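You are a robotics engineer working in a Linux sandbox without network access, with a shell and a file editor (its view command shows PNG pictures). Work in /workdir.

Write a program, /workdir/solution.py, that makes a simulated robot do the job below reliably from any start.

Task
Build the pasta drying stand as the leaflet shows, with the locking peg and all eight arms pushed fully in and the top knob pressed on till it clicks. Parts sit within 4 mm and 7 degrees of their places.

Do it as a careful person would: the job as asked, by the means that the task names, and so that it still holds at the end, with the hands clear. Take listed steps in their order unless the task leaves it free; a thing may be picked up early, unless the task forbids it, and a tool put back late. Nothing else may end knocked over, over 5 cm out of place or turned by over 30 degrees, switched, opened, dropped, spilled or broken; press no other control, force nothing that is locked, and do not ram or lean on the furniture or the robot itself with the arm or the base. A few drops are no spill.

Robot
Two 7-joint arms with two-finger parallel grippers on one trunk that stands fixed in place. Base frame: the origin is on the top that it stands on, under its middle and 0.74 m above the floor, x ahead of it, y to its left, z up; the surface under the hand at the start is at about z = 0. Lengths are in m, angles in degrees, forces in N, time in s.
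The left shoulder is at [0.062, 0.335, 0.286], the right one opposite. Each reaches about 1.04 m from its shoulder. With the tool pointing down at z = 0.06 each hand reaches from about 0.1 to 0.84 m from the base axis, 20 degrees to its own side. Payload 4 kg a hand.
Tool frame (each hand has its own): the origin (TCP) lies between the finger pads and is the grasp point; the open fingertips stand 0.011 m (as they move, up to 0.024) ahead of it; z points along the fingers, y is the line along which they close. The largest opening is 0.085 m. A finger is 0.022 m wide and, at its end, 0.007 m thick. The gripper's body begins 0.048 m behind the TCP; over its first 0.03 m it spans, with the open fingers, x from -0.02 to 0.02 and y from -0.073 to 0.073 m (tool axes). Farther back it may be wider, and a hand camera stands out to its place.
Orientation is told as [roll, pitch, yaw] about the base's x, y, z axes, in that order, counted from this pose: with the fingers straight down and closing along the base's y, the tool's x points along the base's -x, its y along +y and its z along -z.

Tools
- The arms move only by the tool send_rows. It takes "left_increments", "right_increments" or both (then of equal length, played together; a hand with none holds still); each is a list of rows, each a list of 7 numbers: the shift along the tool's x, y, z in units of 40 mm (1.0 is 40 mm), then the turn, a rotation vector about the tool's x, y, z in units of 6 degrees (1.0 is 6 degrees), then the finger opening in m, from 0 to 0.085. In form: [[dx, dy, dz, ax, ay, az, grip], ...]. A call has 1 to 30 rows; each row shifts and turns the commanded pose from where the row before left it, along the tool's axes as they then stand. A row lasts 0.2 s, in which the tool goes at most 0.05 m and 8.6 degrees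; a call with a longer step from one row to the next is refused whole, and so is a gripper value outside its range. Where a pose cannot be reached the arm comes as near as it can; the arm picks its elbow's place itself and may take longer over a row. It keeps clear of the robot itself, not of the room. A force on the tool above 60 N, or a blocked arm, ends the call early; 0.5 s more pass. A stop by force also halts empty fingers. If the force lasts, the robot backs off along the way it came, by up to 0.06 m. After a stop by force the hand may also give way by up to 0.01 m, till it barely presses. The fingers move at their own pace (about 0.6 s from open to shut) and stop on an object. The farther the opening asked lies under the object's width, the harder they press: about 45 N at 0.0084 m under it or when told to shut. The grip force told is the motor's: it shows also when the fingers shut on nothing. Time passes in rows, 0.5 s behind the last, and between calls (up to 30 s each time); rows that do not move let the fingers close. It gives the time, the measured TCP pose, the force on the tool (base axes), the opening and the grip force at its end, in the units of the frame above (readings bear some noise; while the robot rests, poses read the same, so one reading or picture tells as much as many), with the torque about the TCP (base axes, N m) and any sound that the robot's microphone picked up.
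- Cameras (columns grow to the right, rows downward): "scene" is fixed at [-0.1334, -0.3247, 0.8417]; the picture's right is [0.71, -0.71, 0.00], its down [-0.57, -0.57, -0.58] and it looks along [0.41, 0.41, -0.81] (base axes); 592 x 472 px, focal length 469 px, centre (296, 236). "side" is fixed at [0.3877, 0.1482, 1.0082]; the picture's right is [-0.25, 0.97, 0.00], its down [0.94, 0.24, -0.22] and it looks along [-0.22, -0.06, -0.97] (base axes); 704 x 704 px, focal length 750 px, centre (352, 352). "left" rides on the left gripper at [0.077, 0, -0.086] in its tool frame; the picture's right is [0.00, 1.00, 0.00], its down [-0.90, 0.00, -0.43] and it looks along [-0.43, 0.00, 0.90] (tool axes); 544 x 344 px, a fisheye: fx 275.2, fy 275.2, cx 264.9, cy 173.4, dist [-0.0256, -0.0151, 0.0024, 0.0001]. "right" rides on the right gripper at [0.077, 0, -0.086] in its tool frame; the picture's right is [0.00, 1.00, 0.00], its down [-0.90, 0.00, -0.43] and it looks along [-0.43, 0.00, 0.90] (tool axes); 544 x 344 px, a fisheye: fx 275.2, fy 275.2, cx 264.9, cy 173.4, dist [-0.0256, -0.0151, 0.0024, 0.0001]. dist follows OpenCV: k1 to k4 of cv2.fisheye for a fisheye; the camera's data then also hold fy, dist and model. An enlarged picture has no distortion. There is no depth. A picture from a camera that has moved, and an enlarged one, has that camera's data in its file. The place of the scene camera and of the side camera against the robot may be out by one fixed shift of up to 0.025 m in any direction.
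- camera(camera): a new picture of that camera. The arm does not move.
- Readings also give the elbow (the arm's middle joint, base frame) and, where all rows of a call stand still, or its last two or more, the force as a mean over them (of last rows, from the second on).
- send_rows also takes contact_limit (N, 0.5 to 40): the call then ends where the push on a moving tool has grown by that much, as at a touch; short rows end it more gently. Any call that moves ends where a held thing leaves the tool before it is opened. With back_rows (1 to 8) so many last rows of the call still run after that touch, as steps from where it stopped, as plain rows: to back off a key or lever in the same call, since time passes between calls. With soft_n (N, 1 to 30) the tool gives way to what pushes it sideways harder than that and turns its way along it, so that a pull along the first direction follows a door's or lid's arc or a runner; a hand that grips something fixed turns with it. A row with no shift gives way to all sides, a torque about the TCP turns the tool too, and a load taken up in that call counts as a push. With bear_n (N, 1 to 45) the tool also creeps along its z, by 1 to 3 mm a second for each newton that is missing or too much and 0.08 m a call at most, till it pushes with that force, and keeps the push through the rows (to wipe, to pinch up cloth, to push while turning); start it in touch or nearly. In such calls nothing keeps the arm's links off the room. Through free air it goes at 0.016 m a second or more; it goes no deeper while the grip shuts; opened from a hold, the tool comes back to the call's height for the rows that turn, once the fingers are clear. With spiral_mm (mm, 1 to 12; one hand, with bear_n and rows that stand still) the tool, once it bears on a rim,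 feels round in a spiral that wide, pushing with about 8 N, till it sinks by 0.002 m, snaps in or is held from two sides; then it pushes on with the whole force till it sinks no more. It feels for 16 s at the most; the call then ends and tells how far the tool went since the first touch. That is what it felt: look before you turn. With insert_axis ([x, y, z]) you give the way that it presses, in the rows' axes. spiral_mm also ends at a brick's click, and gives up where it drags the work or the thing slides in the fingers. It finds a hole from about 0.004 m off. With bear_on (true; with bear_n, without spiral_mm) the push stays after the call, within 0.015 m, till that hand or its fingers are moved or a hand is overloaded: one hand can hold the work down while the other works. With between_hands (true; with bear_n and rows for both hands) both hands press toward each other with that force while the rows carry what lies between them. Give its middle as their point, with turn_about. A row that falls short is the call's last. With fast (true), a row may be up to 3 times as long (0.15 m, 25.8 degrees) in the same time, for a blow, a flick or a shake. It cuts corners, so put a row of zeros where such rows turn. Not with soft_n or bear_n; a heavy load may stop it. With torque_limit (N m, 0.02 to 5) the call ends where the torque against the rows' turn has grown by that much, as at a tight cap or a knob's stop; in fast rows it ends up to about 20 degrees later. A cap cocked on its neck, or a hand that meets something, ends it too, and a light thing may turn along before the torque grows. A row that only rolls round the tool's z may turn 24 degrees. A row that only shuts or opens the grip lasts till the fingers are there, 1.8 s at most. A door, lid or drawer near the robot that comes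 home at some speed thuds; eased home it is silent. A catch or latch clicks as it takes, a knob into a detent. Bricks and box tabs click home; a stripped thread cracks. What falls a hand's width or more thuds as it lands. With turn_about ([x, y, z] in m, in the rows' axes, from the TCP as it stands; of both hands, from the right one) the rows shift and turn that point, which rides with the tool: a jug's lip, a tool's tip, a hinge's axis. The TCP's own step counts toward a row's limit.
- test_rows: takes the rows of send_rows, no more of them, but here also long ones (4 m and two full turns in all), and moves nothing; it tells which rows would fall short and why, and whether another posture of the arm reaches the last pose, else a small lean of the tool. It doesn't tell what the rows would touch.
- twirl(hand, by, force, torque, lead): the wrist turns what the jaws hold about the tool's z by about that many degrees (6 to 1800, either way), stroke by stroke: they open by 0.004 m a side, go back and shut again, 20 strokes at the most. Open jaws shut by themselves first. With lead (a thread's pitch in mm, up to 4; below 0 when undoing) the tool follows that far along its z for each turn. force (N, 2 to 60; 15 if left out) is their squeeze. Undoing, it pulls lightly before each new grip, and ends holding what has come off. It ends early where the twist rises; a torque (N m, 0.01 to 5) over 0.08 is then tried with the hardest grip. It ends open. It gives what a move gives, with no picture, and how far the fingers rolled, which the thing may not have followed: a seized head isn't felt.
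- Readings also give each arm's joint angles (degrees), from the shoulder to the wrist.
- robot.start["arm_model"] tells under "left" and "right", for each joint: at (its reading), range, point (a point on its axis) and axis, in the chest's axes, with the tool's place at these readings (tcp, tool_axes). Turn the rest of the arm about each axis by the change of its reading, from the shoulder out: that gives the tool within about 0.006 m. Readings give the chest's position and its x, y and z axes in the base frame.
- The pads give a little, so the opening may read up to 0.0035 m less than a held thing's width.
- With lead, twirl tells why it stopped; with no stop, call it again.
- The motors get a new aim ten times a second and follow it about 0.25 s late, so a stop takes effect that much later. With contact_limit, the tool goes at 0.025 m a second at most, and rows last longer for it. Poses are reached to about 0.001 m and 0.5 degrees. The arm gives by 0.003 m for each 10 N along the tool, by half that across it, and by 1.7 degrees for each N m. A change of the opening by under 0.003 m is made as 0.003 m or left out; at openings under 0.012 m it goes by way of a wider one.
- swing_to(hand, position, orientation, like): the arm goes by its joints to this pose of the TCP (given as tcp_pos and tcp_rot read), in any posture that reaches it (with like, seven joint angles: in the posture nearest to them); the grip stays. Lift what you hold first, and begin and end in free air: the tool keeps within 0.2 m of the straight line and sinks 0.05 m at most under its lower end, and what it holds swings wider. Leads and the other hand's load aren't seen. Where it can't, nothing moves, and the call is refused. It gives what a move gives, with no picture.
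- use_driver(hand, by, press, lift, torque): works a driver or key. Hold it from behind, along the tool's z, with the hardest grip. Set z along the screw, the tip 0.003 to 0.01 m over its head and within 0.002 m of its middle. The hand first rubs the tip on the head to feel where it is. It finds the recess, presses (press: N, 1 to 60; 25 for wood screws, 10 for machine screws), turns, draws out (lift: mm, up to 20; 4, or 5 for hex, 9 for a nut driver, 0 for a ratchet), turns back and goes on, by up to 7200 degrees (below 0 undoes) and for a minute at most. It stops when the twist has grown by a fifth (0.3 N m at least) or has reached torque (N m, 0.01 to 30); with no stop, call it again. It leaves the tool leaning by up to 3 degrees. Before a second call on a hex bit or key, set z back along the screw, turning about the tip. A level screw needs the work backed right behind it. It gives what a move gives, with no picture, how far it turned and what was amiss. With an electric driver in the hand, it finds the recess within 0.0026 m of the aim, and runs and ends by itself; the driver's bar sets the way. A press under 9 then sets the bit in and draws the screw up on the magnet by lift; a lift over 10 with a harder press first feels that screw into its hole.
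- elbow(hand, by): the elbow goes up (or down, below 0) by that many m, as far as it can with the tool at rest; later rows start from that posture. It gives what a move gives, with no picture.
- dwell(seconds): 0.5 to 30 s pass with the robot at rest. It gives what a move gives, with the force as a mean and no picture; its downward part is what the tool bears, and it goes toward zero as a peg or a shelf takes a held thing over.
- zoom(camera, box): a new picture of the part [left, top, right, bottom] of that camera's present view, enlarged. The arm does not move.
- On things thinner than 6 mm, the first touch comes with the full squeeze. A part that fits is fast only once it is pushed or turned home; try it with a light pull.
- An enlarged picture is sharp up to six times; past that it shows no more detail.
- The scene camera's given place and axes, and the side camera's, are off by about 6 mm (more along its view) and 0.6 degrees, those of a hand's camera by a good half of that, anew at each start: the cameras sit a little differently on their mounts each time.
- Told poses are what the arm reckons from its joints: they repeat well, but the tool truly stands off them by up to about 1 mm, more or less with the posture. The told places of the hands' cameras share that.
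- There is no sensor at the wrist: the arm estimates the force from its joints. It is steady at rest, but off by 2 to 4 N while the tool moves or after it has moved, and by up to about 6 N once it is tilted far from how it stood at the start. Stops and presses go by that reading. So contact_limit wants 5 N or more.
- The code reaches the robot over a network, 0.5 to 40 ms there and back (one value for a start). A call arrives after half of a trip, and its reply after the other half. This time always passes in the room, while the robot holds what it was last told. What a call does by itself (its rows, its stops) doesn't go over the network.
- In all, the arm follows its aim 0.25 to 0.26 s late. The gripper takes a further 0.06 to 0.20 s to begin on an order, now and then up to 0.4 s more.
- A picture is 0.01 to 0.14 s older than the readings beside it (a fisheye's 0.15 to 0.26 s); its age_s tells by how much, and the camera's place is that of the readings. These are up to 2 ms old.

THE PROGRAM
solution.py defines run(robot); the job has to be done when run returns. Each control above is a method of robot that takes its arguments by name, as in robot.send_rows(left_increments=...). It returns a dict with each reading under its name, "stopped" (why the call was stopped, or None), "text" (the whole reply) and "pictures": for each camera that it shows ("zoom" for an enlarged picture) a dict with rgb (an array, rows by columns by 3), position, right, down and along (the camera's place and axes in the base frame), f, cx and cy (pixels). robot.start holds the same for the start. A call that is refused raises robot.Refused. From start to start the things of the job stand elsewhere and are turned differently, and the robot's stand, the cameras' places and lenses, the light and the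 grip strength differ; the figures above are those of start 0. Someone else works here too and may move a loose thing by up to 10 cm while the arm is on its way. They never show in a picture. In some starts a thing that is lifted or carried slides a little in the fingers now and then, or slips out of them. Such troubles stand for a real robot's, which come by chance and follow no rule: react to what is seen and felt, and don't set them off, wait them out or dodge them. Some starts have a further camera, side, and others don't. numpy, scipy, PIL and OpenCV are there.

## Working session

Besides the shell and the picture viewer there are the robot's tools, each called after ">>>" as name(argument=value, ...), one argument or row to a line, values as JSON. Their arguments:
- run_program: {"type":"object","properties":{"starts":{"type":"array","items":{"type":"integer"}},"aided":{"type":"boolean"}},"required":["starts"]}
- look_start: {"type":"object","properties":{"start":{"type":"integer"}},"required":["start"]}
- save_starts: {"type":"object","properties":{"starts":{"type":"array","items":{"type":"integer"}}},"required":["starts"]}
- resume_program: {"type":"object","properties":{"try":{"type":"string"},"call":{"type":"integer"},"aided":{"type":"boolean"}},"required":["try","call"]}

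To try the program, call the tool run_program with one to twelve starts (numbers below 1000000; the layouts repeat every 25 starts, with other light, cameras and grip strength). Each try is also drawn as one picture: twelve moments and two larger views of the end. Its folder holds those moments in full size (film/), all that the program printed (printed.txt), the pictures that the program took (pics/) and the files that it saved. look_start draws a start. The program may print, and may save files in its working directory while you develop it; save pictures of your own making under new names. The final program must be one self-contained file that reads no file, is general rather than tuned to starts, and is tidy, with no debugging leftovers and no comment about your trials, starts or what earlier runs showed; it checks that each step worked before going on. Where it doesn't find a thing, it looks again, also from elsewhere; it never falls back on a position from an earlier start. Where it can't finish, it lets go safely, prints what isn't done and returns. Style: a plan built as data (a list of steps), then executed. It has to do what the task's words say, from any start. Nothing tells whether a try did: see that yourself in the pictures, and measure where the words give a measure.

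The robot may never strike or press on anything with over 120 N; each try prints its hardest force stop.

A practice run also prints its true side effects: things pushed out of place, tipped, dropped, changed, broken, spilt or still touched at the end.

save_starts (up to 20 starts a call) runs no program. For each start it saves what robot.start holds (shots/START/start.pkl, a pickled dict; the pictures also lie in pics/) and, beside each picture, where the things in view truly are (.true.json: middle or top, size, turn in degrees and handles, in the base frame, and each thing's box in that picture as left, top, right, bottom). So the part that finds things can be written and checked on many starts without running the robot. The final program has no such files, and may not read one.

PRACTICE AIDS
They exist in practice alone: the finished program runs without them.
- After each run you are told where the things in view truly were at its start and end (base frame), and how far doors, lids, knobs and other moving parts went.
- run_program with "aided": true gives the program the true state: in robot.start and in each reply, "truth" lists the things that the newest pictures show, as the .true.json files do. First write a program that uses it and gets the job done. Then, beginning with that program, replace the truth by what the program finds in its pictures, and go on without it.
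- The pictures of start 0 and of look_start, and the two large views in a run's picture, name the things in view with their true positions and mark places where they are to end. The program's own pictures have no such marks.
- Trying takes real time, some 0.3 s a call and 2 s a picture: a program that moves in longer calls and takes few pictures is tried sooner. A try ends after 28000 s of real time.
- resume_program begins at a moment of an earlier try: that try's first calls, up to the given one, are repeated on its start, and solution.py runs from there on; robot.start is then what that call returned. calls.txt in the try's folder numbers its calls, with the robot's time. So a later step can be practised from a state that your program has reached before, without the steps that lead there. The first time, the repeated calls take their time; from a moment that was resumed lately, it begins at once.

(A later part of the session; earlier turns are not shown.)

```bash
cd /workdir && cat src/a_geom.py src/b_boxes.py src/c_shapes.py src/c_z_parts.py
```

```text
"""Builds the pasta drying stand with two arms, guided by the hand cameras."""
import contextlib
import functools
import itertools
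from dataclasses import dataclass, field

import cv2
import numpy as np
from scipy.linalg import block_diag
from scipy.spatial.transform import Rotation

MM = 0.001
HANDS = ("left", "right")


class Trouble(Exception):
    """A step did not go as it should."""


# ---------------------------------------------------------------- poses

def frame(position=(0, 0, 0), rotation=None):
    pose = np.eye(4)
    pose[:3, 3] = position
    if rotation is not None:
        pose[:3, :3] = rotation
    return pose


def shift(x=0.0, y=0.0, z=0.0):
    return frame((x, y, z))


def turn(axis, degrees):
    i, j = {"x": (1, 2), "y": (2, 0), "z": (0, 1)}[axis]
    cos, sin = np.cos(np.radians(degrees)), np.sin(np.radians(degrees))
    pose = np.eye(4)
    pose[i, i], pose[i, j], pose[j, i], pose[j, j] = cos, -sin, sin, cos
    return pose


def inverse(pose):
    return np.linalg.inv(pose)


def carry(pose, points):
    return np.asarray(points, float) @ pose[:3, :3].T + pose[:3, 3]


def from_twist(twist):
    return frame(twist[:3], cv2.Rodrigues(np.array(twist[3:], float))[0])


def to_twist(pose):
    return np.r_[pose[:3, 3], Rotation.from_matrix(pose[:3, :3]).as_rotvec()]


def apart(a, b):
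    """The distance (m) and the angle (degrees) between two poses."""
    twist = to_twist(inverse(a) @ b)
    return np.linalg.norm(twist[:3]), np.degrees(np.linalg.norm(twist[3:]))


def heading(pose):
    return np.degrees(np.arctan2(pose[1, 0], pose[0, 0]))


def wrap(degrees, period=360):
    return (degrees + period / 2) % period - period / 2


def unit(vectors):
    return vectors / np.maximum(np.linalg.norm(vectors, axis=-1, keepdims=True), 1e-12)


def standing(x, y, yaw=0.0, z=0.0):
    return shift(x, y, z) @ turn("z", yaw)


def levelled(pose):
    return standing(*pose[:2, 3], heading(pose))


DOWN = turn("y", 180)


def pointing_down(position, yaw, pitch=0.0):
    """A tool pose; a positive pitch leans the wrist away from the camera's side."""
    return frame(position) @ turn("z", yaw) @ turn("y", pitch) @ DOWN


# ---------------------------------------------------------------- boxes, for clearance and for sight lines

class Boxes:
    """Oriented boxes, each a pose and three half sizes."""

    def __init__(self, poses=(), halves=()):
        self.poses, self.halves = np.reshape(poses, (-1, 4, 4)), np.reshape(halves, (-1, 3))

    @staticmethod
    def spanning(*spans):
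        """Boxes from (x from, x to, y from, y to, z from, z to) in mm."""
        ends = np.reshape(spans, (-1, 3, 2)) * MM
        return Boxes([frame(middle) for middle in ends.mean(2)], np.abs(np.diff(ends)) / 2)

    @staticmethod
    def beam(start, end, radius):
        along = unit(end - start)
        across = unit(np.cross(along, [1e-6, 0, 1]))
        return Boxes(frame((start + end) / 2, np.c_[across, np.cross(along, across), along]),
                     (radius, radius, np.linalg.norm(end - start) / 2 + radius / 2))

    def __add__(self, other):
        return Boxes(np.r_[self.poses, other.poses], np.r_[self.halves, other.halves])

    def __getitem__(self, index):
        return Boxes(self.poses[index], self.halves[index])

    def at(self, pose):
        return Boxes(pose @ self.poses, self.halves)

    def grown(self, margin):
        return Boxes(self.poses, self.halves + margin)

    def corners(self):
        signs = np.array(list(itertools.product((-1, 1), repeat=3)))
        return (signs * self.halves[:, None]) @ self.poses[:, :3, :3].transpose(0, 2, 1) + self.poses[:, None, :3, 3]

    def gap(self, other, enough=0.06):
        """The least distance to other boxes by separating axes; below zero where they overlap."""
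        offsets = other.poses[None, :, :3, 3] - self.poses[:, None, :3, 3]
        rough = np.abs(np.einsum("nmi,mij->nmj", offsets, other.poses[:, :3, :3])) - other.halves
        mine, theirs = np.nonzero(rough.max(2) - np.linalg.norm(self.halves, axis=1)[:, None] < enough)
        if not len(mine):
            return enough
        a, b = self.poses[mine, :3, :3].transpose(0, 2, 1), other.poses[theirs, :3, :3].transpose(0, 2, 1)
        axes = np.concatenate([a, b, unit(np.cross(a[:, :, None], b[:, None]).reshape(-1, 9, 3))], axis=1)
        spans = np.concatenate([a * self.halves[mine, :, None], b * other.halves[theirs, :, None]], axis=1)
        gaps = np.abs(axes @ offsets[mine, theirs, :, None])[..., 0] - np.abs(axes @ spans.transpose(0, 2, 1)).sum(2)
        return min(enough, np.where(np.abs(axes).sum(2) > 0.5, gaps, -1).max(1).min())

    def crossed(self, points, eye):
        """For each box and point: whether the box lies between the point and the eye."""
        rotations, middles = self.poses[:, :3, :3], self.poses[:, None, :3, 3]
        start = (points - middles) @ rotations
        rate = (eye - middles) @ rotations - start
        rate[np.abs(rate) < 1e-12] = 1e-12
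        reach = np.sign(rate) * (self.halves[:, None] - 0.0004)
        enter, leave = ((-reach - start) / rate).max(2), ((reach - start) / rate).min(2)
        return np.maximum(enter, 0) < np.minimum(leave, 1)


WRIST = Boxes.spanning((-37, 37, -37, 37, -260, -100), (-55, -29, -19, 19, -125, -83), (40, 103, -22, 22, -122, -84),
                       (38, 86, -46, 46, -170, -137), (-45, 45, -45, 45, -355, -260))


def fingertip(opening):
    """How far the fingertips stand ahead of the grasp point."""
    return np.interp(opening, (0, 0.03, 0.06, 0.085), (0.0245, 0.0238, 0.019, 0.011))


@functools.lru_cache(maxsize=None)
def jaws(opening):
    """The fingers and the palm in the tool's frame."""
    half, tip = opening / MM / 2, fingertip(opening) / MM
    finger = np.array([(-11, 11, half, half + 7, tip - 40, tip), (-11, 11, half + 7, half + 14, tip - 42, tip - 6),
                       (-19, 19, half, half + 35, -55, tip - 41)])
    return Boxes.spanning(*finger, *finger * (1, 1, -1, -1, 1, 1), (-19, 19, -74, 74, -100, -48))


# ---------------------------------------------------------------- solids
# Each has a pose on its part, a colour, a box round it, points of its skin with their normals,
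# and edges(eye): points on the edges seen from an eye, with the edges' directions.

class Block:
    """A box with rounded edges, standing on the origin of its pose. Sizes in mm."""

    def __init__(self, size, colour, pose=np.eye(4), bevel=0.6):
        half, self.bevel = np.array(size) * MM / 2, bevel * MM
        self.pose, self.colour, self.box = pose @ shift(z=half[2]), colour, Boxes(np.eye(4), half)
        samples, skin, axes = [], [], np.eye(3)
        for axis, a, b in itertools.product(range(3), (-1, 1), (-1, 1)):
            one, two = a * axes[(axis + 1) % 3], b * axes[(axis + 2) % 3]
            for t in np.linspace(-0.85, 0.85, int(np.clip(half[axis] / 0.002, 5, 20))):
                samples.append(((one + two) * (half - self.bevel) + axes[axis] * t * half, axes[axis], one, two))
            for t in np.linspace(-0.7, 0.7, 2 + int(half[axis] / 0.025)):
                skin += [((normal + axes[axis] * t) * half + other * np.maximum(half - 0.003, 0), normal)
                         for normal, other in ((one, two), (two, one)) if np.abs(normal) @ half > 0.002]
        self.samples, self.skin = np.swapaxes(samples, 0, 1), np.swapaxes(skin, 0, 1)

    def edges(self, eye):
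        points, along, first, second = self.samples
        sight = unit(eye - points)
        one, two = (first * sight).sum(1) > 0.02, (second * sight).sum(1) > 0.02
        outward = unit(np.cross(along, sight))
        outward *= np.sign((outward * (first + second)).sum(1))[:, None]
        outward[one & two] = unit(first + second)[one & two]
        return (points + self.bevel * outward)[one | two], along[one | two]


class Turned:
    """A convex solid of revolution about the z of its pose, from (radius, height) pairs in mm."""

    def __init__(self, profile, colour, pose=np.eye(4)):
        self.pose, self.colour, self.profile = pose, colour, np.array(profile, float) * MM
        radius, low, high = self.profile[:, 0].max(), self.profile[0, 1], self.profile[-1, 1]
        self.box = Boxes(shift(z=(low + high) / 2), (radius, radius, (high - low) / 2))
        step = np.diff(self.profile, axis=0)
        self.slopes = np.r_[[[0, -1]], unit(np.c_[step[:, 1], -step[:, 0]]), [[0, 1]]]
        angles = np.linspace(0, 2 * np.pi, 24, endpoint=False)
        self.spokes = np.c_[np.cos(angles), np.sin(angles), 0 * angles]
        skin = [((0, 0, low), (0, 0, -1)), ((0, 0, high), (0, 0, 1))] * 2
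        for height in np.linspace(low + 0.004, high - 0.004, 2 + int((high - low) / 0.03)):
            skin += [(spoke * np.interp(height, *self.profile.T[::-1]) + (0, 0, height), spoke)
                     for spoke in self.spokes[::3]]
        self.skin = np.swapaxes(skin, 0, 1)

    def edges(self, eye):
        points, along = [], []
        for k, (radius, height) in enumerate(self.profile):
            ring = self.spokes * radius + [0, 0, height]
            below, above = (((self.spokes * slope[0] + [0, 0, slope[1]]) * (eye - ring)).sum(1) > 0
                            for slope in self.slopes[k:k + 2])
            seen = below | above if k in (0, len(self.profile) - 1) else below ^ above
            points.append(ring[seen])
            along.append(np.cross([0, 0, 1], self.spokes[seen]))
        for slope, low, high in zip(self.slopes[1:-1], self.profile, self.profile[1:]):
            cos = (low[0] - slope[1] * (eye[2] - low[1]) / slope[0]) / max(np.hypot(*eye[:2]), 1e-6)
            if high[1] - low[1] < 0.0025 or abs(cos) >= 1:
                continue
            count = int(np.clip((high[1] - low[1]) / 0.003, 3, 30))
            radius, height = np.linspace(low, high, count + 2)[1:-1].T
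            for angle in np.arctan2(eye[1], eye[0]) + np.arccos(cos) * np.array([-1, 1]):
                spoke = np.array([np.cos(angle), np.sin(angle), 0])
                points.append(np.outer(radius, spoke) + np.outer(height, [0, 0, 1]))
                along.append(np.tile(spoke * -slope[1] + [0, 0, slope[0]], (count, 1)))
        return np.concatenate(points), np.concatenate(along)


class Mouth:
    """The rim of a round or square hole that opens toward the z of its pose. Width in mm."""

    colour, box, skin = None, Boxes(), np.empty((2, 0, 3))

    def __init__(self, width, pose, square=False):
        self.pose = pose
        angles = np.repeat(np.arange(4) * np.pi / 2, 5) if square else np.arange(16) * np.pi / 8
        spokes = np.c_[np.cos(angles), np.sin(angles), 0 * angles]
        self.along = np.cross([0, 0, 1], spokes)
        aside = np.tile(np.linspace(-0.75, 0.75, 5), 4)[:, None] if square else 0
        self.points = (spokes + aside * self.along) * width * MM / 2

    def edges(self, eye):
        seen = unit(eye - self.points)[:, 2] > 0.25
        return self.points[seen], self.along[seen]


class Shape:
    """Solids that belong together, each with its pose in the shape's frame."""

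    def __init__(self, *solids, members=()):
        self.solids = [(solid, solid.pose) for solid in solids]
        self.solids += [(solid, pose @ inner) for shape, pose in members for solid, inner in shape.solids]
        self.boxes = sum((solid.box.at(pose) for solid, pose in self.solids), Boxes())
        self.owners = np.array([k for k, (solid, _) in enumerate(self.solids) if solid.colour is not None])
        corners = self.boxes.corners().reshape(-1, 3)
        self.middle = (corners.min(0) + corners.max(0)) / 2
        self.radius = np.linalg.norm(corners - self.middle, axis=1).max()

    def edges(self, eye):
        """Points and directions of the edges that the shape does not hide from the eye itself."""
        found = []
        for k, (solid, pose) in enumerate(self.solids):
            points, along = solid.edges(carry(inverse(pose), eye))
            found.append((carry(pose, points), along @ pose[:3, :3].T, np.full(len(points), k)))
        points, along, owners = map(np.concatenate, zip(*found))
        seen = ~(self.boxes.crossed(points, eye) & (self.owners[:, None] != owners)).any(0)
        return points[seen], along[seen]

    def flanks(self, rest):
        """For the shape at rest: points just inside and just outside its flanks, and their colours."""
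        inside, outside, colours = [], [], []
        for solid, pose in self.solids:
            points, normals = carry(rest @ pose, solid.skin[0]), solid.skin[1] @ (rest @ pose)[:3, :3].T
            upright, normals = np.abs(normals[:, 2]) < 0.92, unit(normals * (1, 1, 0))
            reach = max(0.004, 0.04 * self.radius) if solid.colour == WHITE else 0.004
            inside += list((points - 0.7 * reach * normals)[upright])
            outside += list((points + 1.1 * reach * normals)[upright])
            colours += [solid.colour] * upright.sum()
        return np.array(inside), np.array(outside), np.array(colours)


# ---------------------------------------------------------------- the parts
# A part's z runs up from the end that goes in first; x is square to its faces.

GREEN, WHITE, BEECH, WALNUT, RED, BLUE = range(6)


def up(height):
    return shift(z=height * MM)


def sideways(yaw, distance, height):
    """A frame whose z points outward, level, at a distance from the axis (mm)."""
    return turn("z", yaw) @ shift(distance * MM, 0, height * MM) @ turn("y", 90)


def lying(height, middle, roll=0, slope=0):
    """A part on its side, its axis at a height (mm) and its point at `middle` (mm) over the origin."""
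    return up(height) @ turn("y", 90 - slope) @ up(-middle) @ turn("z", roll)


def turns(count):
    return [turn("z", 360 * k / count) for k in range(count)]


@dataclass
class Grip:
    """The pads close round the point at `height` on the axis, with the grasp point `back` behind it.

    The part is `width` thick there and the fingers open by `spare` more (all mm). A lean of 0 comes
    from the part's top, one of 90 from its side; the first lean is the best.
    """

    height: float
    back: float
    width: float
    spare: float
    leans: tuple
    yaws: tuple = (0,)

    @property
    def opening(self):
        return (self.width + self.spare) * MM

    def holds(self):
        """Each way to take this grip, as the part's pose in the tool's frame, with what speaks against it."""
        return [(inverse(turn("z", yaw) @ up(self.height) @ turn("y", lean) @ DOWN @ up(-self.back)),
                 abs(lean - self.leans[0]) / 60) for lean in self.leans for yaw in self.yaws]


@dataclass(eq=False)
class Kind:
    """A sort of thing: its shape, its ways to rest on the table, its grips and the turns that leave it alike.

    The `shove` puts the shut fingers against its outer end.
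    """

    name: str
    shape: Shape
    rests: list = field(default_factory=lambda: [np.eye(4)])
    grips: tuple = ()
    alike: list = field(default_factory=lambda: turns(1))
    shove: Grip = None

    @property
    def round(self):
        return len(self.alike) > 8


CUP = shift(-0.052, -0.040)
UPRIGHT = (0, -15, 15, -30, 30, -45, 45)
ASLANT = (45, -45, 60, -60, 75, 90, 135)
ACROSS = (90, 80, 100, 70, 110, 60, 120, 50)

BASE = Kind("marble base", Shape(
    Block((150, 150, 21), WHITE, up(3), bevel=3), Block((18, 18, 44), WHITE, up(24), bevel=0.8),
    Turned([(9.3, 24), (9.3, 47), (8.3, 48)], BEECH, CUP), Mouth(10.8, CUP @ up(48)), Mouth(8.6, sideways(0, 9, 53))))
WAND = Kind(
    "noodle wand", Shape(Turned([(5, 0), (5, 79)], WALNUT), Turned([(7.2, 79), (7.2, 109), (5.6, 112)], BLUE)),
    [lying(5.9, 56, slope=1.6), up(6)],
    (Grip(96, 10, 14.4, 18, UPRIGHT), Grip(90, 22, 14.4, 14, ASLANT)), turns(24))
TALL_POST = Kind(
    "tall post", Shape(Block((38, 38, 125), BEECH), Block((16, 16, 48), BEECH, up(125)),
                       *(Mouth(9.4, sideways(yaw, 19, 29)) for yaw in (0, 180))),
    [np.eye(4), lying(19, 80), lying(19, 80, roll=90)],
    (Grip(149, 6, 16, 20, UPRIGHT, (0, 90)), Grip(85, 14, 38, 20, ASLANT, (0, 90))), turns(2))
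SHORT_POST = Kind(
    "short post", Shape(Block((34, 34, 46), BEECH), Block((16, 16, 27), BEECH, up(46) @ turn("z", 45)),
                        Turned([(5, 73), (5, 84.8), (3.8, 86)], BEECH)),
    [np.eye(4), lying(17, 35)],
    (Grip(34, 12, 34, 18, UPRIGHT), Grip(28, 15, 34, 18, ASLANT)), turns(4))
HUB = Kind(
    "hub", Shape(Block((58, 58, 28), WALNUT), Mouth(17, up(28), square=True), Mouth(17, DOWN, square=True),
                 *(Mouth(11, sideways(yaw, 29, 14)) for yaw in (0, 90, 180, 270))),
    [np.eye(4), lying(29, 14)],
    (Grip(18, 10, 58, 20, UPRIGHT), Grip(16, 10, 58, 10, UPRIGHT + ASLANT)),
    turns(4) + [pose @ up(28) @ DOWN for pose in turns(4)])
KNOB = Kind(
    "top knob", Shape(Turned([(14.2, 0), (14.2, 20), (6, 28)], RED)),
    [np.eye(4), lying(14.2, 12), up(28) @ DOWN],
    (Grip(13, 14, 28.4, 18, (0,)), Grip(13, 18, 28.4, 12, UPRIGHT + ASLANT)), turns(24),
    Grip(28, 24.5, 0, 0, (0,)))
ARM = Kind(
    "drying arm", Shape(Turned([(3.5, 0), (5, 1.6), (5, 129)], BEECH),
                        Turned([(5, 129), (7.2, 132.6), (7.2, 138), (4.3, 141)], RED)),
    [lying(6.1, 70.5, slope=0.9), lying(20.5, 70.5)],
    tuple(Grip(72, back, 10, 9, ACROSS) for back in (16, 20, 22)), turns(24), Grip(152, 14, 0, 0, (90, -90)))
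PEG = Kind(
    "locking peg", Shape(Turned([(2.7, 0), (4, 1.5), (4, 25)], WALNUT), Turned([(4.8, 25), (4.8, 92)], WALNUT),
                         Turned([(4.8, 92), (8.3, 97), (8.3, 102), (6, 104)], WALNUT)),
    [lying(6.2, 52, slope=2.4), lying(20.5, 52)],
    tuple(Grip(56, back, 9.6, 9, ACROSS) for back in (16, 20, 22)), turns(24), Grip(115, 14, 0, 0, (90, -90)))
WAND_BLOCK = Kind("wand's block", Shape(Block((48, 48, 30), WALNUT)))
RACK = Kind("rack", Shape(
    Block((86, 290, 6), WALNUT), *(Block((8, 290, 10), WALNUT, shift(x, 0, 0.006)) for x in (-0.025, 0.025))))
LEAFLET = Kind("leaflet", Shape(Block((3, 420, 297), WHITE, shift(-0.063) @ turn("y", 25))))

# What stands on the table besides the base, in the order in which it is sought. Things that
# stand together at first form a group, each with its pose in it.
GROUPS = [
    [(LEAFLET, np.eye(4))],
    [(RACK, np.eye(4)), (PEG, shift(y=-0.128) @ turn("z", 180) @ lying(20.5, 52)),
     *((ARM, shift(y=0.032 * k - 0.096) @ turn("z", 180) @ lying(20.5, 70.5)) for k in range(8))],
    [(WAND_BLOCK, np.eye(4)), (WAND, up(6))],
    *([(kind, np.eye(4))] for kind in (TALL_POST, KNOB, SHORT_POST, HUB, HUB))]


# ---------------------------------------------------------------- the plan

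@dataclass(eq=False)
class Step:
    """Fits a part of a kind at `seat` on the part of an earlier step, by pushing it `depth` mm along its axis."""

    name: str
    kind: Kind
    host: str
    seat: np.ndarray
    depth: float
    clicks: bool = False

    @property
    def level(self):
        return abs(self.seat[2, 2]) < 0.5


STEPS = {step.name: step for step in [
    Step("wand", WAND, "base", CUP @ up(24), 24),
    Step("tall post", TALL_POST, "base", up(24), 44),
    Step("locking peg", PEG, "tall post", sideways(0, -4.7, 29), 23.7),
    Step("lower hub", HUB, "tall post", up(125), 48),
    *(Step(f"lower arm {k + 1}", ARM, "lower hub", sideways(90 * k, 10.6, 14), 18.4) for k in range(4)),
    Step("short post", SHORT_POST, "tall post", up(153), 20),
    Step("upper hub", HUB, "short post", up(46) @ turn("z", 45), 27),
    *(Step(f"upper arm {k + 1}", ARM, "upper hub", sideways(90 * k, 10.6, 14), 18.4) for k in range(4)),
    Step("top knob", KNOB, "short post", up(74), 12, clicks=True)]}
```

```bash
cd /workdir && cat src/d_chain.py src/e_view.py src/f_arm.py
```

```text
# ---------------------------------------------------------------- arm kinematics

class Chain:
    """One arm's joints. Postures are in degrees; solved ones have the elbow on top."""

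    def __init__(self, model, chest):
        self.at = np.array(model["at"])
        self.range = np.array(model["range"])
        self.points = carry(chest, model["point"])
        self.axes = unit(np.array(model["axis"]) @ chest[:3, :3].T)
        self.tool = chest @ frame(model["tcp"], np.array(model["tool_axes"]).T)

    def forward(self, posture):
        """The tool's pose, and a point and the axis of each joint."""
        rotation, offset = np.eye(3), np.zeros(3)
        points, axes = np.empty((7, 3)), np.empty((7, 3))
        for k, angle in enumerate(np.radians(posture - self.at)):
            points[k], axes[k] = rotation @ self.points[k] + offset, rotation @ self.axes[k]
            rotation = rotation @ cv2.Rodrigues(self.axes[k] * angle)[0]
            offset = points[k] - rotation @ self.points[k]
        return frame(offset, rotation) @ self.tool, points, axes

    def solve(self, pose):
        """The posture for a tool pose, or None where the arm cannot stretch so far."""
        wrist = carry(pose, (0, 0, -0.31)) - self.points[1]
        if not 0.15 < np.linalg.norm(wrist) < 0.725:
            return None
        azimuth = np.degrees(np.arctan2(wrist[1], wrist[0]))
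        posture = np.array([azimuth * self.axes[0, 2], 30, 0, 90, 0, 60, 0.0])
        tool, _, axes = self.forward(posture)
        posture[6] = np.degrees(np.arctan2(np.cross(tool[:3, 1], pose[:3, 1]) @ axes[6], tool[:3, 1] @ pose[:3, 1]))
        free = [0, 1, 3, 4, 5, 6]
        for _ in range(25):
            tool, points, axes = self.forward(posture)
            error = np.r_[pose[:3, 3] - tool[:3, 3], 0.3 * cv2.Rodrigues(pose[:3, :3] @ tool[:3, :3].T)[0].ravel()]
            if np.abs(error).max() < 1e-4:
                return wrap(posture)
            jacobian = np.c_[np.cross(axes, tool[:3, 3] - points), 0.3 * axes][free]
            step = np.degrees(np.linalg.solve(jacobian @ jacobian.T + 1e-5 * np.eye(6), jacobian @ error))
            posture[free] += step * min(1, 30 / np.abs(step).max())
        return None

    def margin(self, posture):
        """Degrees left to the nearest joint limit, or to a straight elbow or wrist."""
        if posture is None:
            return -90.0
        room = np.minimum(posture - self.range[:, 0], self.range[:, 1] - posture)
        return min(room[:6].min(), posture[3] - 20, posture[5] - 10)


# ---------------------------------------------------------------- pictures

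TONES = np.array([(1, 0, 1 / 3), (-1, -1, 1 / 3), (0, 1, 1 / 3)], np.float32)

# A colour, the middle of its tones (see View.tones) in one kind of light, and their deviations.
SWATCHES = (
    (GREEN, -0.21, -0.39, 4.3, 0.05, 0.08, 0.45), (GREEN, -0.20, -0.31, 4.8, 0.05, 0.08, 0.25),
    (GREEN, -0.11, -0.20, 5.2, 0.06, 0.07, 0.18),
    (WHITE, 0.04, -0.22, 4.7, 0.07, 0.11, 0.42), (WHITE, 0.03, -0.08, 5.4, 0.05, 0.08, 0.20),
    (BEECH, 0.33, -0.75, 3.9, 0.11, 0.12, 0.35), (BEECH, 0.29, -0.57, 4.6, 0.08, 0.10, 0.31),
    (BEECH, 0.16, -0.38, 5.2, 0.07, 0.09, 0.20),
    (WALNUT, 0.55, -0.30, 3.1, 0.20, 0.16, 0.25), (WALNUT, 0.62, -0.52, 4.0, 0.11, 0.14, 0.46),
    (WALNUT, 0.35, -0.27, 4.8, 0.12, 0.11, 0.32),
    (RED, 1.07, -0.38, 4.3, 0.19, 0.12, 0.47), (RED, 1.46, -0.56, 4.0, 0.15, 0.11, 0.30),
    (BLUE, -0.60, 0.30, 3.9, 0.14, 0.12, 0.44), (BLUE, -0.26, 0.16, 4.6, 0.08, 0.14, 0.51))


class View:
    """A picture with its camera's pose, and the boxes of the robot that stand in the way."""

    def __init__(self, picture, pose, cover):
        self.rgb, self.pose, self.cover = picture["rgb"], pose, cover
        self.focal = np.array([picture["f"], picture.get("fy") or picture["f"]])
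        self.centre = np.array([picture["cx"], picture["cy"]])
        self.size = np.array(self.rgb.shape[1::-1])
        self.fisheye = picture["dist"] if picture.get("model") == "fisheye" else None

    @property
    def eye(self):
        return self.pose[:3, 3]

    def project(self, points, pose=None):
        pose = self.pose if pose is None else pose
        local = (points - pose[:3, 3]) @ pose[:3, :3]
        if self.fisheye is None:
            return local[..., :2] / np.maximum(local[..., 2:], 1e-4) * self.focal + self.centre
        aside = np.hypot(local[..., :1], local[..., 1:2]) + 1e-9
        angle = np.arctan2(aside, local[..., 2:])
        bent = angle * np.polyval([*self.fisheye[::-1], 1], np.minimum(angle, 1.4) ** 2)
        return local[..., :2] * bent / aside * self.focal + self.centre

    def within(self, pixels, border=2):
        return ((pixels > border) & (pixels < self.size - border)).all(-1)

    def sees(self, points, cover=Boxes()):
        return self.within(self.project(points), 5) & ~(self.cover + cover).crossed(points, self.eye).any(0)

    def smooth(self):
        return cv2.GaussianBlur(self.rgb.astype(np.float32), (0, 0), 0.8) + 12

    def tones(self):
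        """Per pixel, on a log scale: red over green, blue over green, and brightness."""
        return np.log(self.smooth) @ TONES

    def colours(self):
        """Per pixel, how likely each colour is, and a last layer that is zero where the robot is in the way."""
        odds = np.zeros((*self.tones.shape[:2], BLUE + 1), np.float32)
        for colour, *blob in SWATCHES:
            distance = (((self.tones - blob[:3]) / blob[3:]) ** 2).sum(2)
            odds[..., colour] += (1 + distance / 8) ** -5.5 / np.prod(blob[3:])
        free = np.ones(odds.shape[:2], np.float32)
        for corners in self.cover.corners():
            points = ((corners[:, None] + corners) / 2).reshape(-1, 3)
            points = points[unit(points - self.eye) @ self.pose[:3, 2] > 0.25]
            if len(points) > 2:
                cv2.fillConvexPoly(free, cv2.convexHull(self.project(points).astype(np.int32)), 0)
        return np.dstack([odds / (odds.sum(2, keepdims=True) + 0.01), np.ones_like(free)]) * free[..., None]

    def tones_at(self, points):
        columns, rows = np.clip(self.project(points), 0, self.size - 1).astype(int).T
        return self.tones[rows, columns]

    def edges_across(self, pixels, normals, reach):
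        """The strongest edges along each normal: how far off they lie (pixels) and how sure they are."""
        steps = np.arange(-reach - 2, reach + 3)
        profiles = 0
        for aside in (-3, -1, 1, 3):
            spots = pixels[:, None] + normals[:, None] * steps[:, None] + aside * normals[:, None, ::-1] * (1, -1)
            profiles += cv2.remap(self.smooth, (spots - 0.5).astype(np.float32), None, cv2.INTER_LINEAR,
                                  borderMode=cv2.BORDER_REPLICATE) / 4
        slopes, contrasts = (np.linalg.norm((values[:, 2:] - values[:, :-2]) @ TONES * (1, 1, 0.6), axis=2) / 2
                             for values in (profiles, np.log(profiles)))
        before, here, after, contrast = slopes[:, :-2], slopes[:, 1:-1], slopes[:, 2:], contrasts[:, 1:-1]
        places = steps[2:-2] + (after - before) / (2 * np.maximum(2 * here - before - after, 1e-9))
        sureness = np.where((here >= before) & (here > after), contrast ** 2 / (contrast ** 2 + 0.035 ** 2), 0)
        best = np.argsort(-sureness, axis=1)[:, :4 + reach // 10]
        return np.take_along_axis(np.clip(places, -999, 999), best, 1), np.take_along_axis(sureness, best, 1)


# ---------------------------------------------------------------- finding a shape by its colours

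class Survey:
    """Several views laid over each other on level planes above the table."""

    CELL, BORDER = 0.0025, 0.26

    def __init__(self, views, low, high):
        self.views, self.low, self.layers = views, np.array(low), {}
        xs, ys = (np.arange(a - self.BORDER, b + self.BORDER, self.CELL) for a, b in zip(low, high))
        self.grid = np.dstack(np.meshgrid(xs, ys, indexing="ij"))
        self.size = np.array(self.grid.shape[:2]) - 2 * round(self.BORDER / self.CELL)

    def layer(self, height):
        key = round(height / 0.003)
        if key not in self.layers:
            points = np.dstack([self.grid, np.full(self.grid.shape[:2], key * 0.003)])
            total = 0
            for view in self.views:
                spots = (view.project(points) - 0.5).astype(np.float32)
                total += np.array([cv2.remap(plane, spots, None, cv2.INTER_LINEAR) for plane in cv2.split(view.colours)])
            self.layers[key] = total[:-1] / (total[-1] + 0.4)
        return self.layers[key]

    def scores(self, shape, rest):
        """For each cell: the best colour contrast across the shape's flanks, and the yaw that gives it."""
        inside, outside, colours = shape.flanks(rest)
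        best, yaws = np.zeros(self.size, np.float32), np.zeros(self.size)
        reach = np.linalg.norm(inside[:, :2], axis=1).max()
        for yaw in np.arange(0, 360, np.clip(np.degrees(0.004 / reach), 2.5, 15)):
            total = np.zeros(self.size, np.float32)
            for points, add in ((inside, np.add), (outside, np.subtract)):
                cells = np.round((carry(turn("z", yaw), points)[:, :2] + self.BORDER) / self.CELL).astype(int)
                for (i, j), height, colour in zip(cells, points[:, 2], colours):
                    add(total, self.layer(height)[colour, i:i + self.size[0], j:j + self.size[1]], out=total)
            yaws[total > best] = yaw
            best = np.maximum(best, total)
        return best / len(inside), yaws

    def likeness(self, shape, pose, cover):
        """From 0 to 1: how well each of the shape's colours fills its outline in the views, and ends there."""
        inside, outside, colours = shape.flanks(pose)
        boxes, fills, spills = shape.boxes.at(pose), [], []
        for view in self.views:
            clear = view.sees(outside, cover) & ~boxes.crossed(2 * outside - view.eye, view.eye).any(0)
            others = np.array([shape.solids[k][0].colour for k in shape.owners])[:, None] != colours
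            shown = view.sees(inside, cover) & ~(boxes.crossed(inside, view.eye) & others).any(0)
            for points, use, values in ((inside, shown, fills), (outside, clear, spills)):
                columns, rows = view.project(points[use]).astype(int).T
                values += zip(colours[use], view.colours[rows, columns, colours[use]])
        if not fills or not spills:
            return 0.0
        seen, shares = np.array(fills).T
        fill = [shares[seen == colour].sum() / ((seen == colour).sum() + 0.3 * (colours == colour).sum())
                for colour in set(colours)]
        return np.prod(fill) ** (1 / len(fill)) * (1 - np.array(spills)[:, 1].mean()) ** 2

    def candidates(self, shape, rests, taken):
        """The likeliest poses, with their likeness, that do not overlap the boxes taken by other things."""
        found = []
        for rest in rests:
            scores, yaws = self.scores(shape, rest)
            peaks = np.argwhere((scores > 0.05) & (scores == cv2.dilate(scores, np.ones((7, 7)))))
            poses = (standing(*self.low + self.CELL * peak, yaws[tuple(peak)]) @ rest
                     for peak in peaks[np.argsort(-scores[tuple(peaks.T)])])
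            free = (pose for pose in poses if shape.boxes.at(pose).gap(taken) > -0.005)
            found += [(self.likeness(shape, pose, taken), pose) for pose in itertools.islice(free, 25)]
        return sorted(found, key=lambda entry: -entry[0])


# ---------------------------------------------------------------- measuring a pose by edges

def adjoint(pose):
    """Turns a twist in the pose's frame into the same motion in the outer frame."""
    rotation = pose[:3, :3]
    return np.block([[rotation, np.cross(pose[:3, 3], rotation.T).T], [np.zeros((3, 3)), rotation]])


def spread(millimetres, degrees, pose=np.eye(4), about=None):
    """A covariance of the pose's twist, from deviations along and round the axes of the frame `about`."""
    factor = np.diag(np.r_[np.ones(3) * millimetres * MM, np.radians(np.ones(3) * degrees)])
    if about is not None:
        factor = adjoint(inverse(pose) @ about) @ factor
    return factor @ factor.T


@dataclass
class Match:
    """A twist from the guessed pose, its covariance, the share of edges that agree, and how many were in view."""

    twist: np.ndarray
    covariance: np.ndarray
    support: float
    count: int


def match(view, shape, pose, prior, cover=Boxes()):
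    """Fits the shape's edges to the picture, from many starts drawn round the guessed pose."""
    stiffness = np.linalg.inv(prior)
    twists = np.random.default_rng(0).normal(size=(60, 6)) @ np.linalg.cholesky(prior).T
    twist = twists[0] = np.zeros(6)
    for first in (True, False, False):
        now = pose @ from_twist(twist)
        points, along = shape.edges(carry(inverse(now), view.eye))
        seen = view.sees(carry(now, points), cover)
        if seen.sum() < 8:
            return Match(np.zeros(6), prior, 0.0, 0)
        points, along = points[seen], along[seen]
        pixels = view.project(carry(now, points))
        rates = np.stack([view.project(carry(now, points + step)) - pixels for step in np.eye(3) * 1e-5], 1) / 1e-5
        normals = unit(np.einsum("ni,nij->nj", along, rates))[:, ::-1] * (1, -1)
        pulls = np.einsum("nij,nj->ni", rates, normals)
        jacobian = np.c_[pulls, np.cross(points, pulls)]
        fine = np.hypot(0.8, 0.15 * MM * np.linalg.norm(pulls, axis=1))
        coarse = np.sqrt(np.einsum("ni,ij,nj->n", jacobian, prior, jacobian)) if first else 3 * fine
        places, sureness = view.edges_across(pixels, normals, int(min(3 * coarse.max() + 4, 150)))
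        places += (jacobian @ twist)[:, None]
        for share in np.geomspace(0.4, 0.02, 16):
            width = np.maximum(fine, share * coarse)
            misses = places - (twists @ jacobian.T)[..., None]
            weights = sureness * np.exp(-0.5 * (misses / width[:, None]) ** 2)
            agreement = weights.sum(2)
            targets = (weights * places).sum(2) / (agreement + 1e-9)
            trust = agreement / (agreement + 0.1) / width ** 2 * 0.25
            information = (jacobian.T * trust[:, None]) @ jacobian + stiffness
            twists = np.linalg.solve(information, ((trust * targets) @ jacobian)[..., None])[..., 0]
        merit = 0.25 * np.log(agreement + 0.1).sum(1) - 0.5 * np.einsum("si,ij,sj->s", twists, stiffness, twists)
        best = merit.argmax()
        twist, twists = twists[best], twists[best][None]
    return Match(twist, np.linalg.inv(information[best]), np.minimum(agreement[best], 1).mean(), len(points))


def jitter(view, pose):
    """What the arm's own small errors add to a measured pose."""
    return spread(0.3, 0.06, pose, view.pose)


def measure(views, shape, pose, prior, cover=Boxes()):
    """The pose after all the views, its covariance, and the share of edges that agreed."""
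    supports, counts = [], []
    for view in views:
        wider = prior + jitter(view, pose)
        found = match(view, shape, pose, wider, cover)
        gain = prior @ np.linalg.inv(wider)
        pose, prior = pose @ from_twist(gain @ found.twist), prior - gain @ (wider - found.covariance) @ gain.T
        supports.append(found.support)
        counts.append(found.count)
    return pose, prior, np.dot(supports, counts) / (sum(counts) + 5)


def hand_eye(shots, shape, pose, mount):
    """A camera's mount and the pose of a shape on the table, from views of it with the tool's pose at each.

    Also gives the number of views that agree with the result.
    """
    for millimetres, degrees in ((6, 1.2), (4, 0.8), (1.5, 0.3)):
        prior, sightings = spread(millimetres, degrees), []
        for view, tool in shots:
            view.pose = tool @ mount
            found = match(view, shape, pose, prior)
            if found.support > 0.4:
                doubt = np.linalg.inv(np.linalg.inv(found.covariance) - 0.999 * np.linalg.inv(prior))
                sightings.append((np.c_[np.eye(6), -adjoint(inverse(pose) @ view.pose)],
                                  doubt @ np.linalg.solve(found.covariance, found.twist),
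                                  np.linalg.inv(doubt + jitter(view, pose))))
        stiffness = np.linalg.inv(block_diag(spread((10, 10, 0.1), (0.03, 0.03, 3)), spread(5, 0.6)))
        change, weights = np.zeros(12), np.ones(len(sightings))
        for _ in range(10 * bool(sightings)):
            terms = [(weight * effect.T @ trust @ effect, weight * effect.T @ trust @ twist)
                     for weight, (effect, twist, trust) in zip(weights, sightings)]
            change = np.linalg.solve(sum(term[0] for term in terms) + stiffness, sum(term[1] for term in terms))
            weights = np.array([1 / (1 + (twist - effect @ change) @ trust @ (twist - effect @ change) / 12)
                                for effect, twist, trust in sightings])
        pose, mount = levelled(pose @ from_twist(change[:6])), mount @ from_twist(change[6:])
    return mount, pose, (weights > 0.3).sum()


# ---------------------------------------------------------------- one arm

WIDE, HIGH = 0.085, 0.36
PARKED = {"left": pointing_down((0.25, 0.52, HIGH), -90), "right": pointing_down((0.28, -0.45, HIGH), 90)}


def straight(start, goal, step=0.03, degrees=7.0):
    """Evenly spaced poses from after the start up to the goal."""
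    twist = to_twist(inverse(start) @ goal)
    distance, angle = apart(start, goal)
    count = max(1, int(np.ceil(max(distance / step, angle / degrees))))
    return [start @ from_twist(twist * k / count) for k in range(1, count + 1)]


def rows_along(start, poses, opening):
    twists = [to_twist(inverse(a) @ b) for a, b in zip([start] + poses, poses)]
    return [[*(twist[:3] / 0.04).tolist(), *(np.degrees(twist[3:]) / 6).tolist(), opening] for twist in twists]


class Arm:
    """Moves one hand and takes pictures with its camera."""

    def __init__(self, robot, name, readings):
        self.robot, self.name, self.readings = robot, name, readings
        chest = frame(robot.start["chest position"], np.array(robot.start["chest axes"]).T)
        self.chain = Chain(robot.start["arm_model"][name], chest)
        self.opening, self.surroundings = WIDE, Boxes()
        picture = robot.start["pictures"][name]
        axes = Rotation.from_matrix(np.c_[picture["right"], picture["down"], picture["along"]]).as_matrix()
        self.mount = inverse(self.pose) @ frame(picture["position"], axes)
        self.lens = View(picture, self.mount, Boxes())
        x, y, _ = self.chain.points[0] / MM
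        self.column = Boxes.spanning((x - 48, x + 48, y - 50, y + 50, 0, 335))

    def read(self, what):
        return self.readings[f"{self.name}_{what}"]

    @property
    def pose(self):
        angles = Rotation.from_euler("xyz", self.read("tcp_rot"), degrees=True)
        return frame(self.read("tcp_pos"), angles.as_matrix()) @ DOWN

    @property
    def posture(self):
        return np.array(self.read("joint angles"), float)

    def links(self, posture):
        """The upper arm and the forearm."""
        _, points, _ = self.chain.forward(posture)
        return Boxes.beam(points[1], points[3], 0.05) + Boxes.beam(points[3], points[5], 0.045)

    @property
    def twisted(self):
        """Whether the elbow has wandered far from its place on top."""
        return abs(self.posture[2]) > 40

    @property
    def parked(self):
        return apart(self.pose, PARKED[self.name])[0] < 0.02

    def outline(self, pose=None):
        """The whole arm, as it stands or at a pose."""
        posture = self.posture if pose is None else self.chain.solve(pose)
        return (jaws(WIDE) + WRIST).at(self.pose if pose is None else pose) + self.links(posture) + self.column

    def room(self, pose, hand, obstacles):
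        """The clearance at a pose, with more asked for the arm than for the hand; -1 if it is out of reach."""
        posture = self.chain.solve(pose)
        if self.chain.margin(posture) < 3:
            return -1.0
        hand, wrist, links = hand.at(pose), WRIST.at(pose), self.links(posture)
        return min(hand.gap(obstacles), (wrist + links).gap(obstacles) - 0.006,
                   (hand + wrist).gap(self.column + links[:1]) - 0.012)

    def strain(self, pose):
        """What speaks against a pose for the joints' sake."""
        posture = self.chain.solve(pose)
        return max(0, 22 - self.chain.margin(posture)) / 8 + max(0, abs(posture[6]) - 160) / 25

    def follow(self, poses, **options):
        """Goes through the poses; tells why the robot stopped, if it did."""
        rows = rows_along(self.pose, poses, self.opening)
        for first in range(0, len(rows), 30):
            reply = self.robot.send_rows(**{f"{self.name}_increments": rows[first:first + 30]}, **options)
            self.readings.update(reply)
            if reply["stopped"]:
                return reply["stopped"]
        return None

    def swing(self, goal):
        """Goes to a pose high above the table by the joints, and so gets the elbow back on top."""
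        posture = self.chain.solve(goal)
        if self.chain.margin(posture) < 3:
            return
        angles = Rotation.from_matrix((goal @ DOWN)[:3, :3]).as_euler("xyz", degrees=True)
        with contextlib.suppress(self.robot.Refused):
            self.readings.update(self.robot.swing_to(
                hand=self.name, position=goal[:3, 3].tolist(), orientation=angles.tolist(),
                like=np.clip(posture, -170, 170).tolist()))

    def sweep(self, start, goal, step):
        """Poses along which the joints turn evenly, so that the wrist never winds up."""
        first, last = self.chain.solve(start), self.chain.solve(goal)
        if first is None or last is None:
            return None
        first[6] = self.posture[6] + wrap(first[6] - self.posture[6])
        change = np.abs(last - first)
        count = int(max(change.max() / 7, (change[0] + change[6]) / 7, apart(start, goal)[0] / step)) + 1
        between = [self.chain.forward(first + (last - first) * k / count)[0] for k in range(1, count)]
        stops = [start, *between, goal]
        return [pose for a, b in zip(stops, stops[1:]) for pose in straight(a, b, 1.3 * step, 8)]
```

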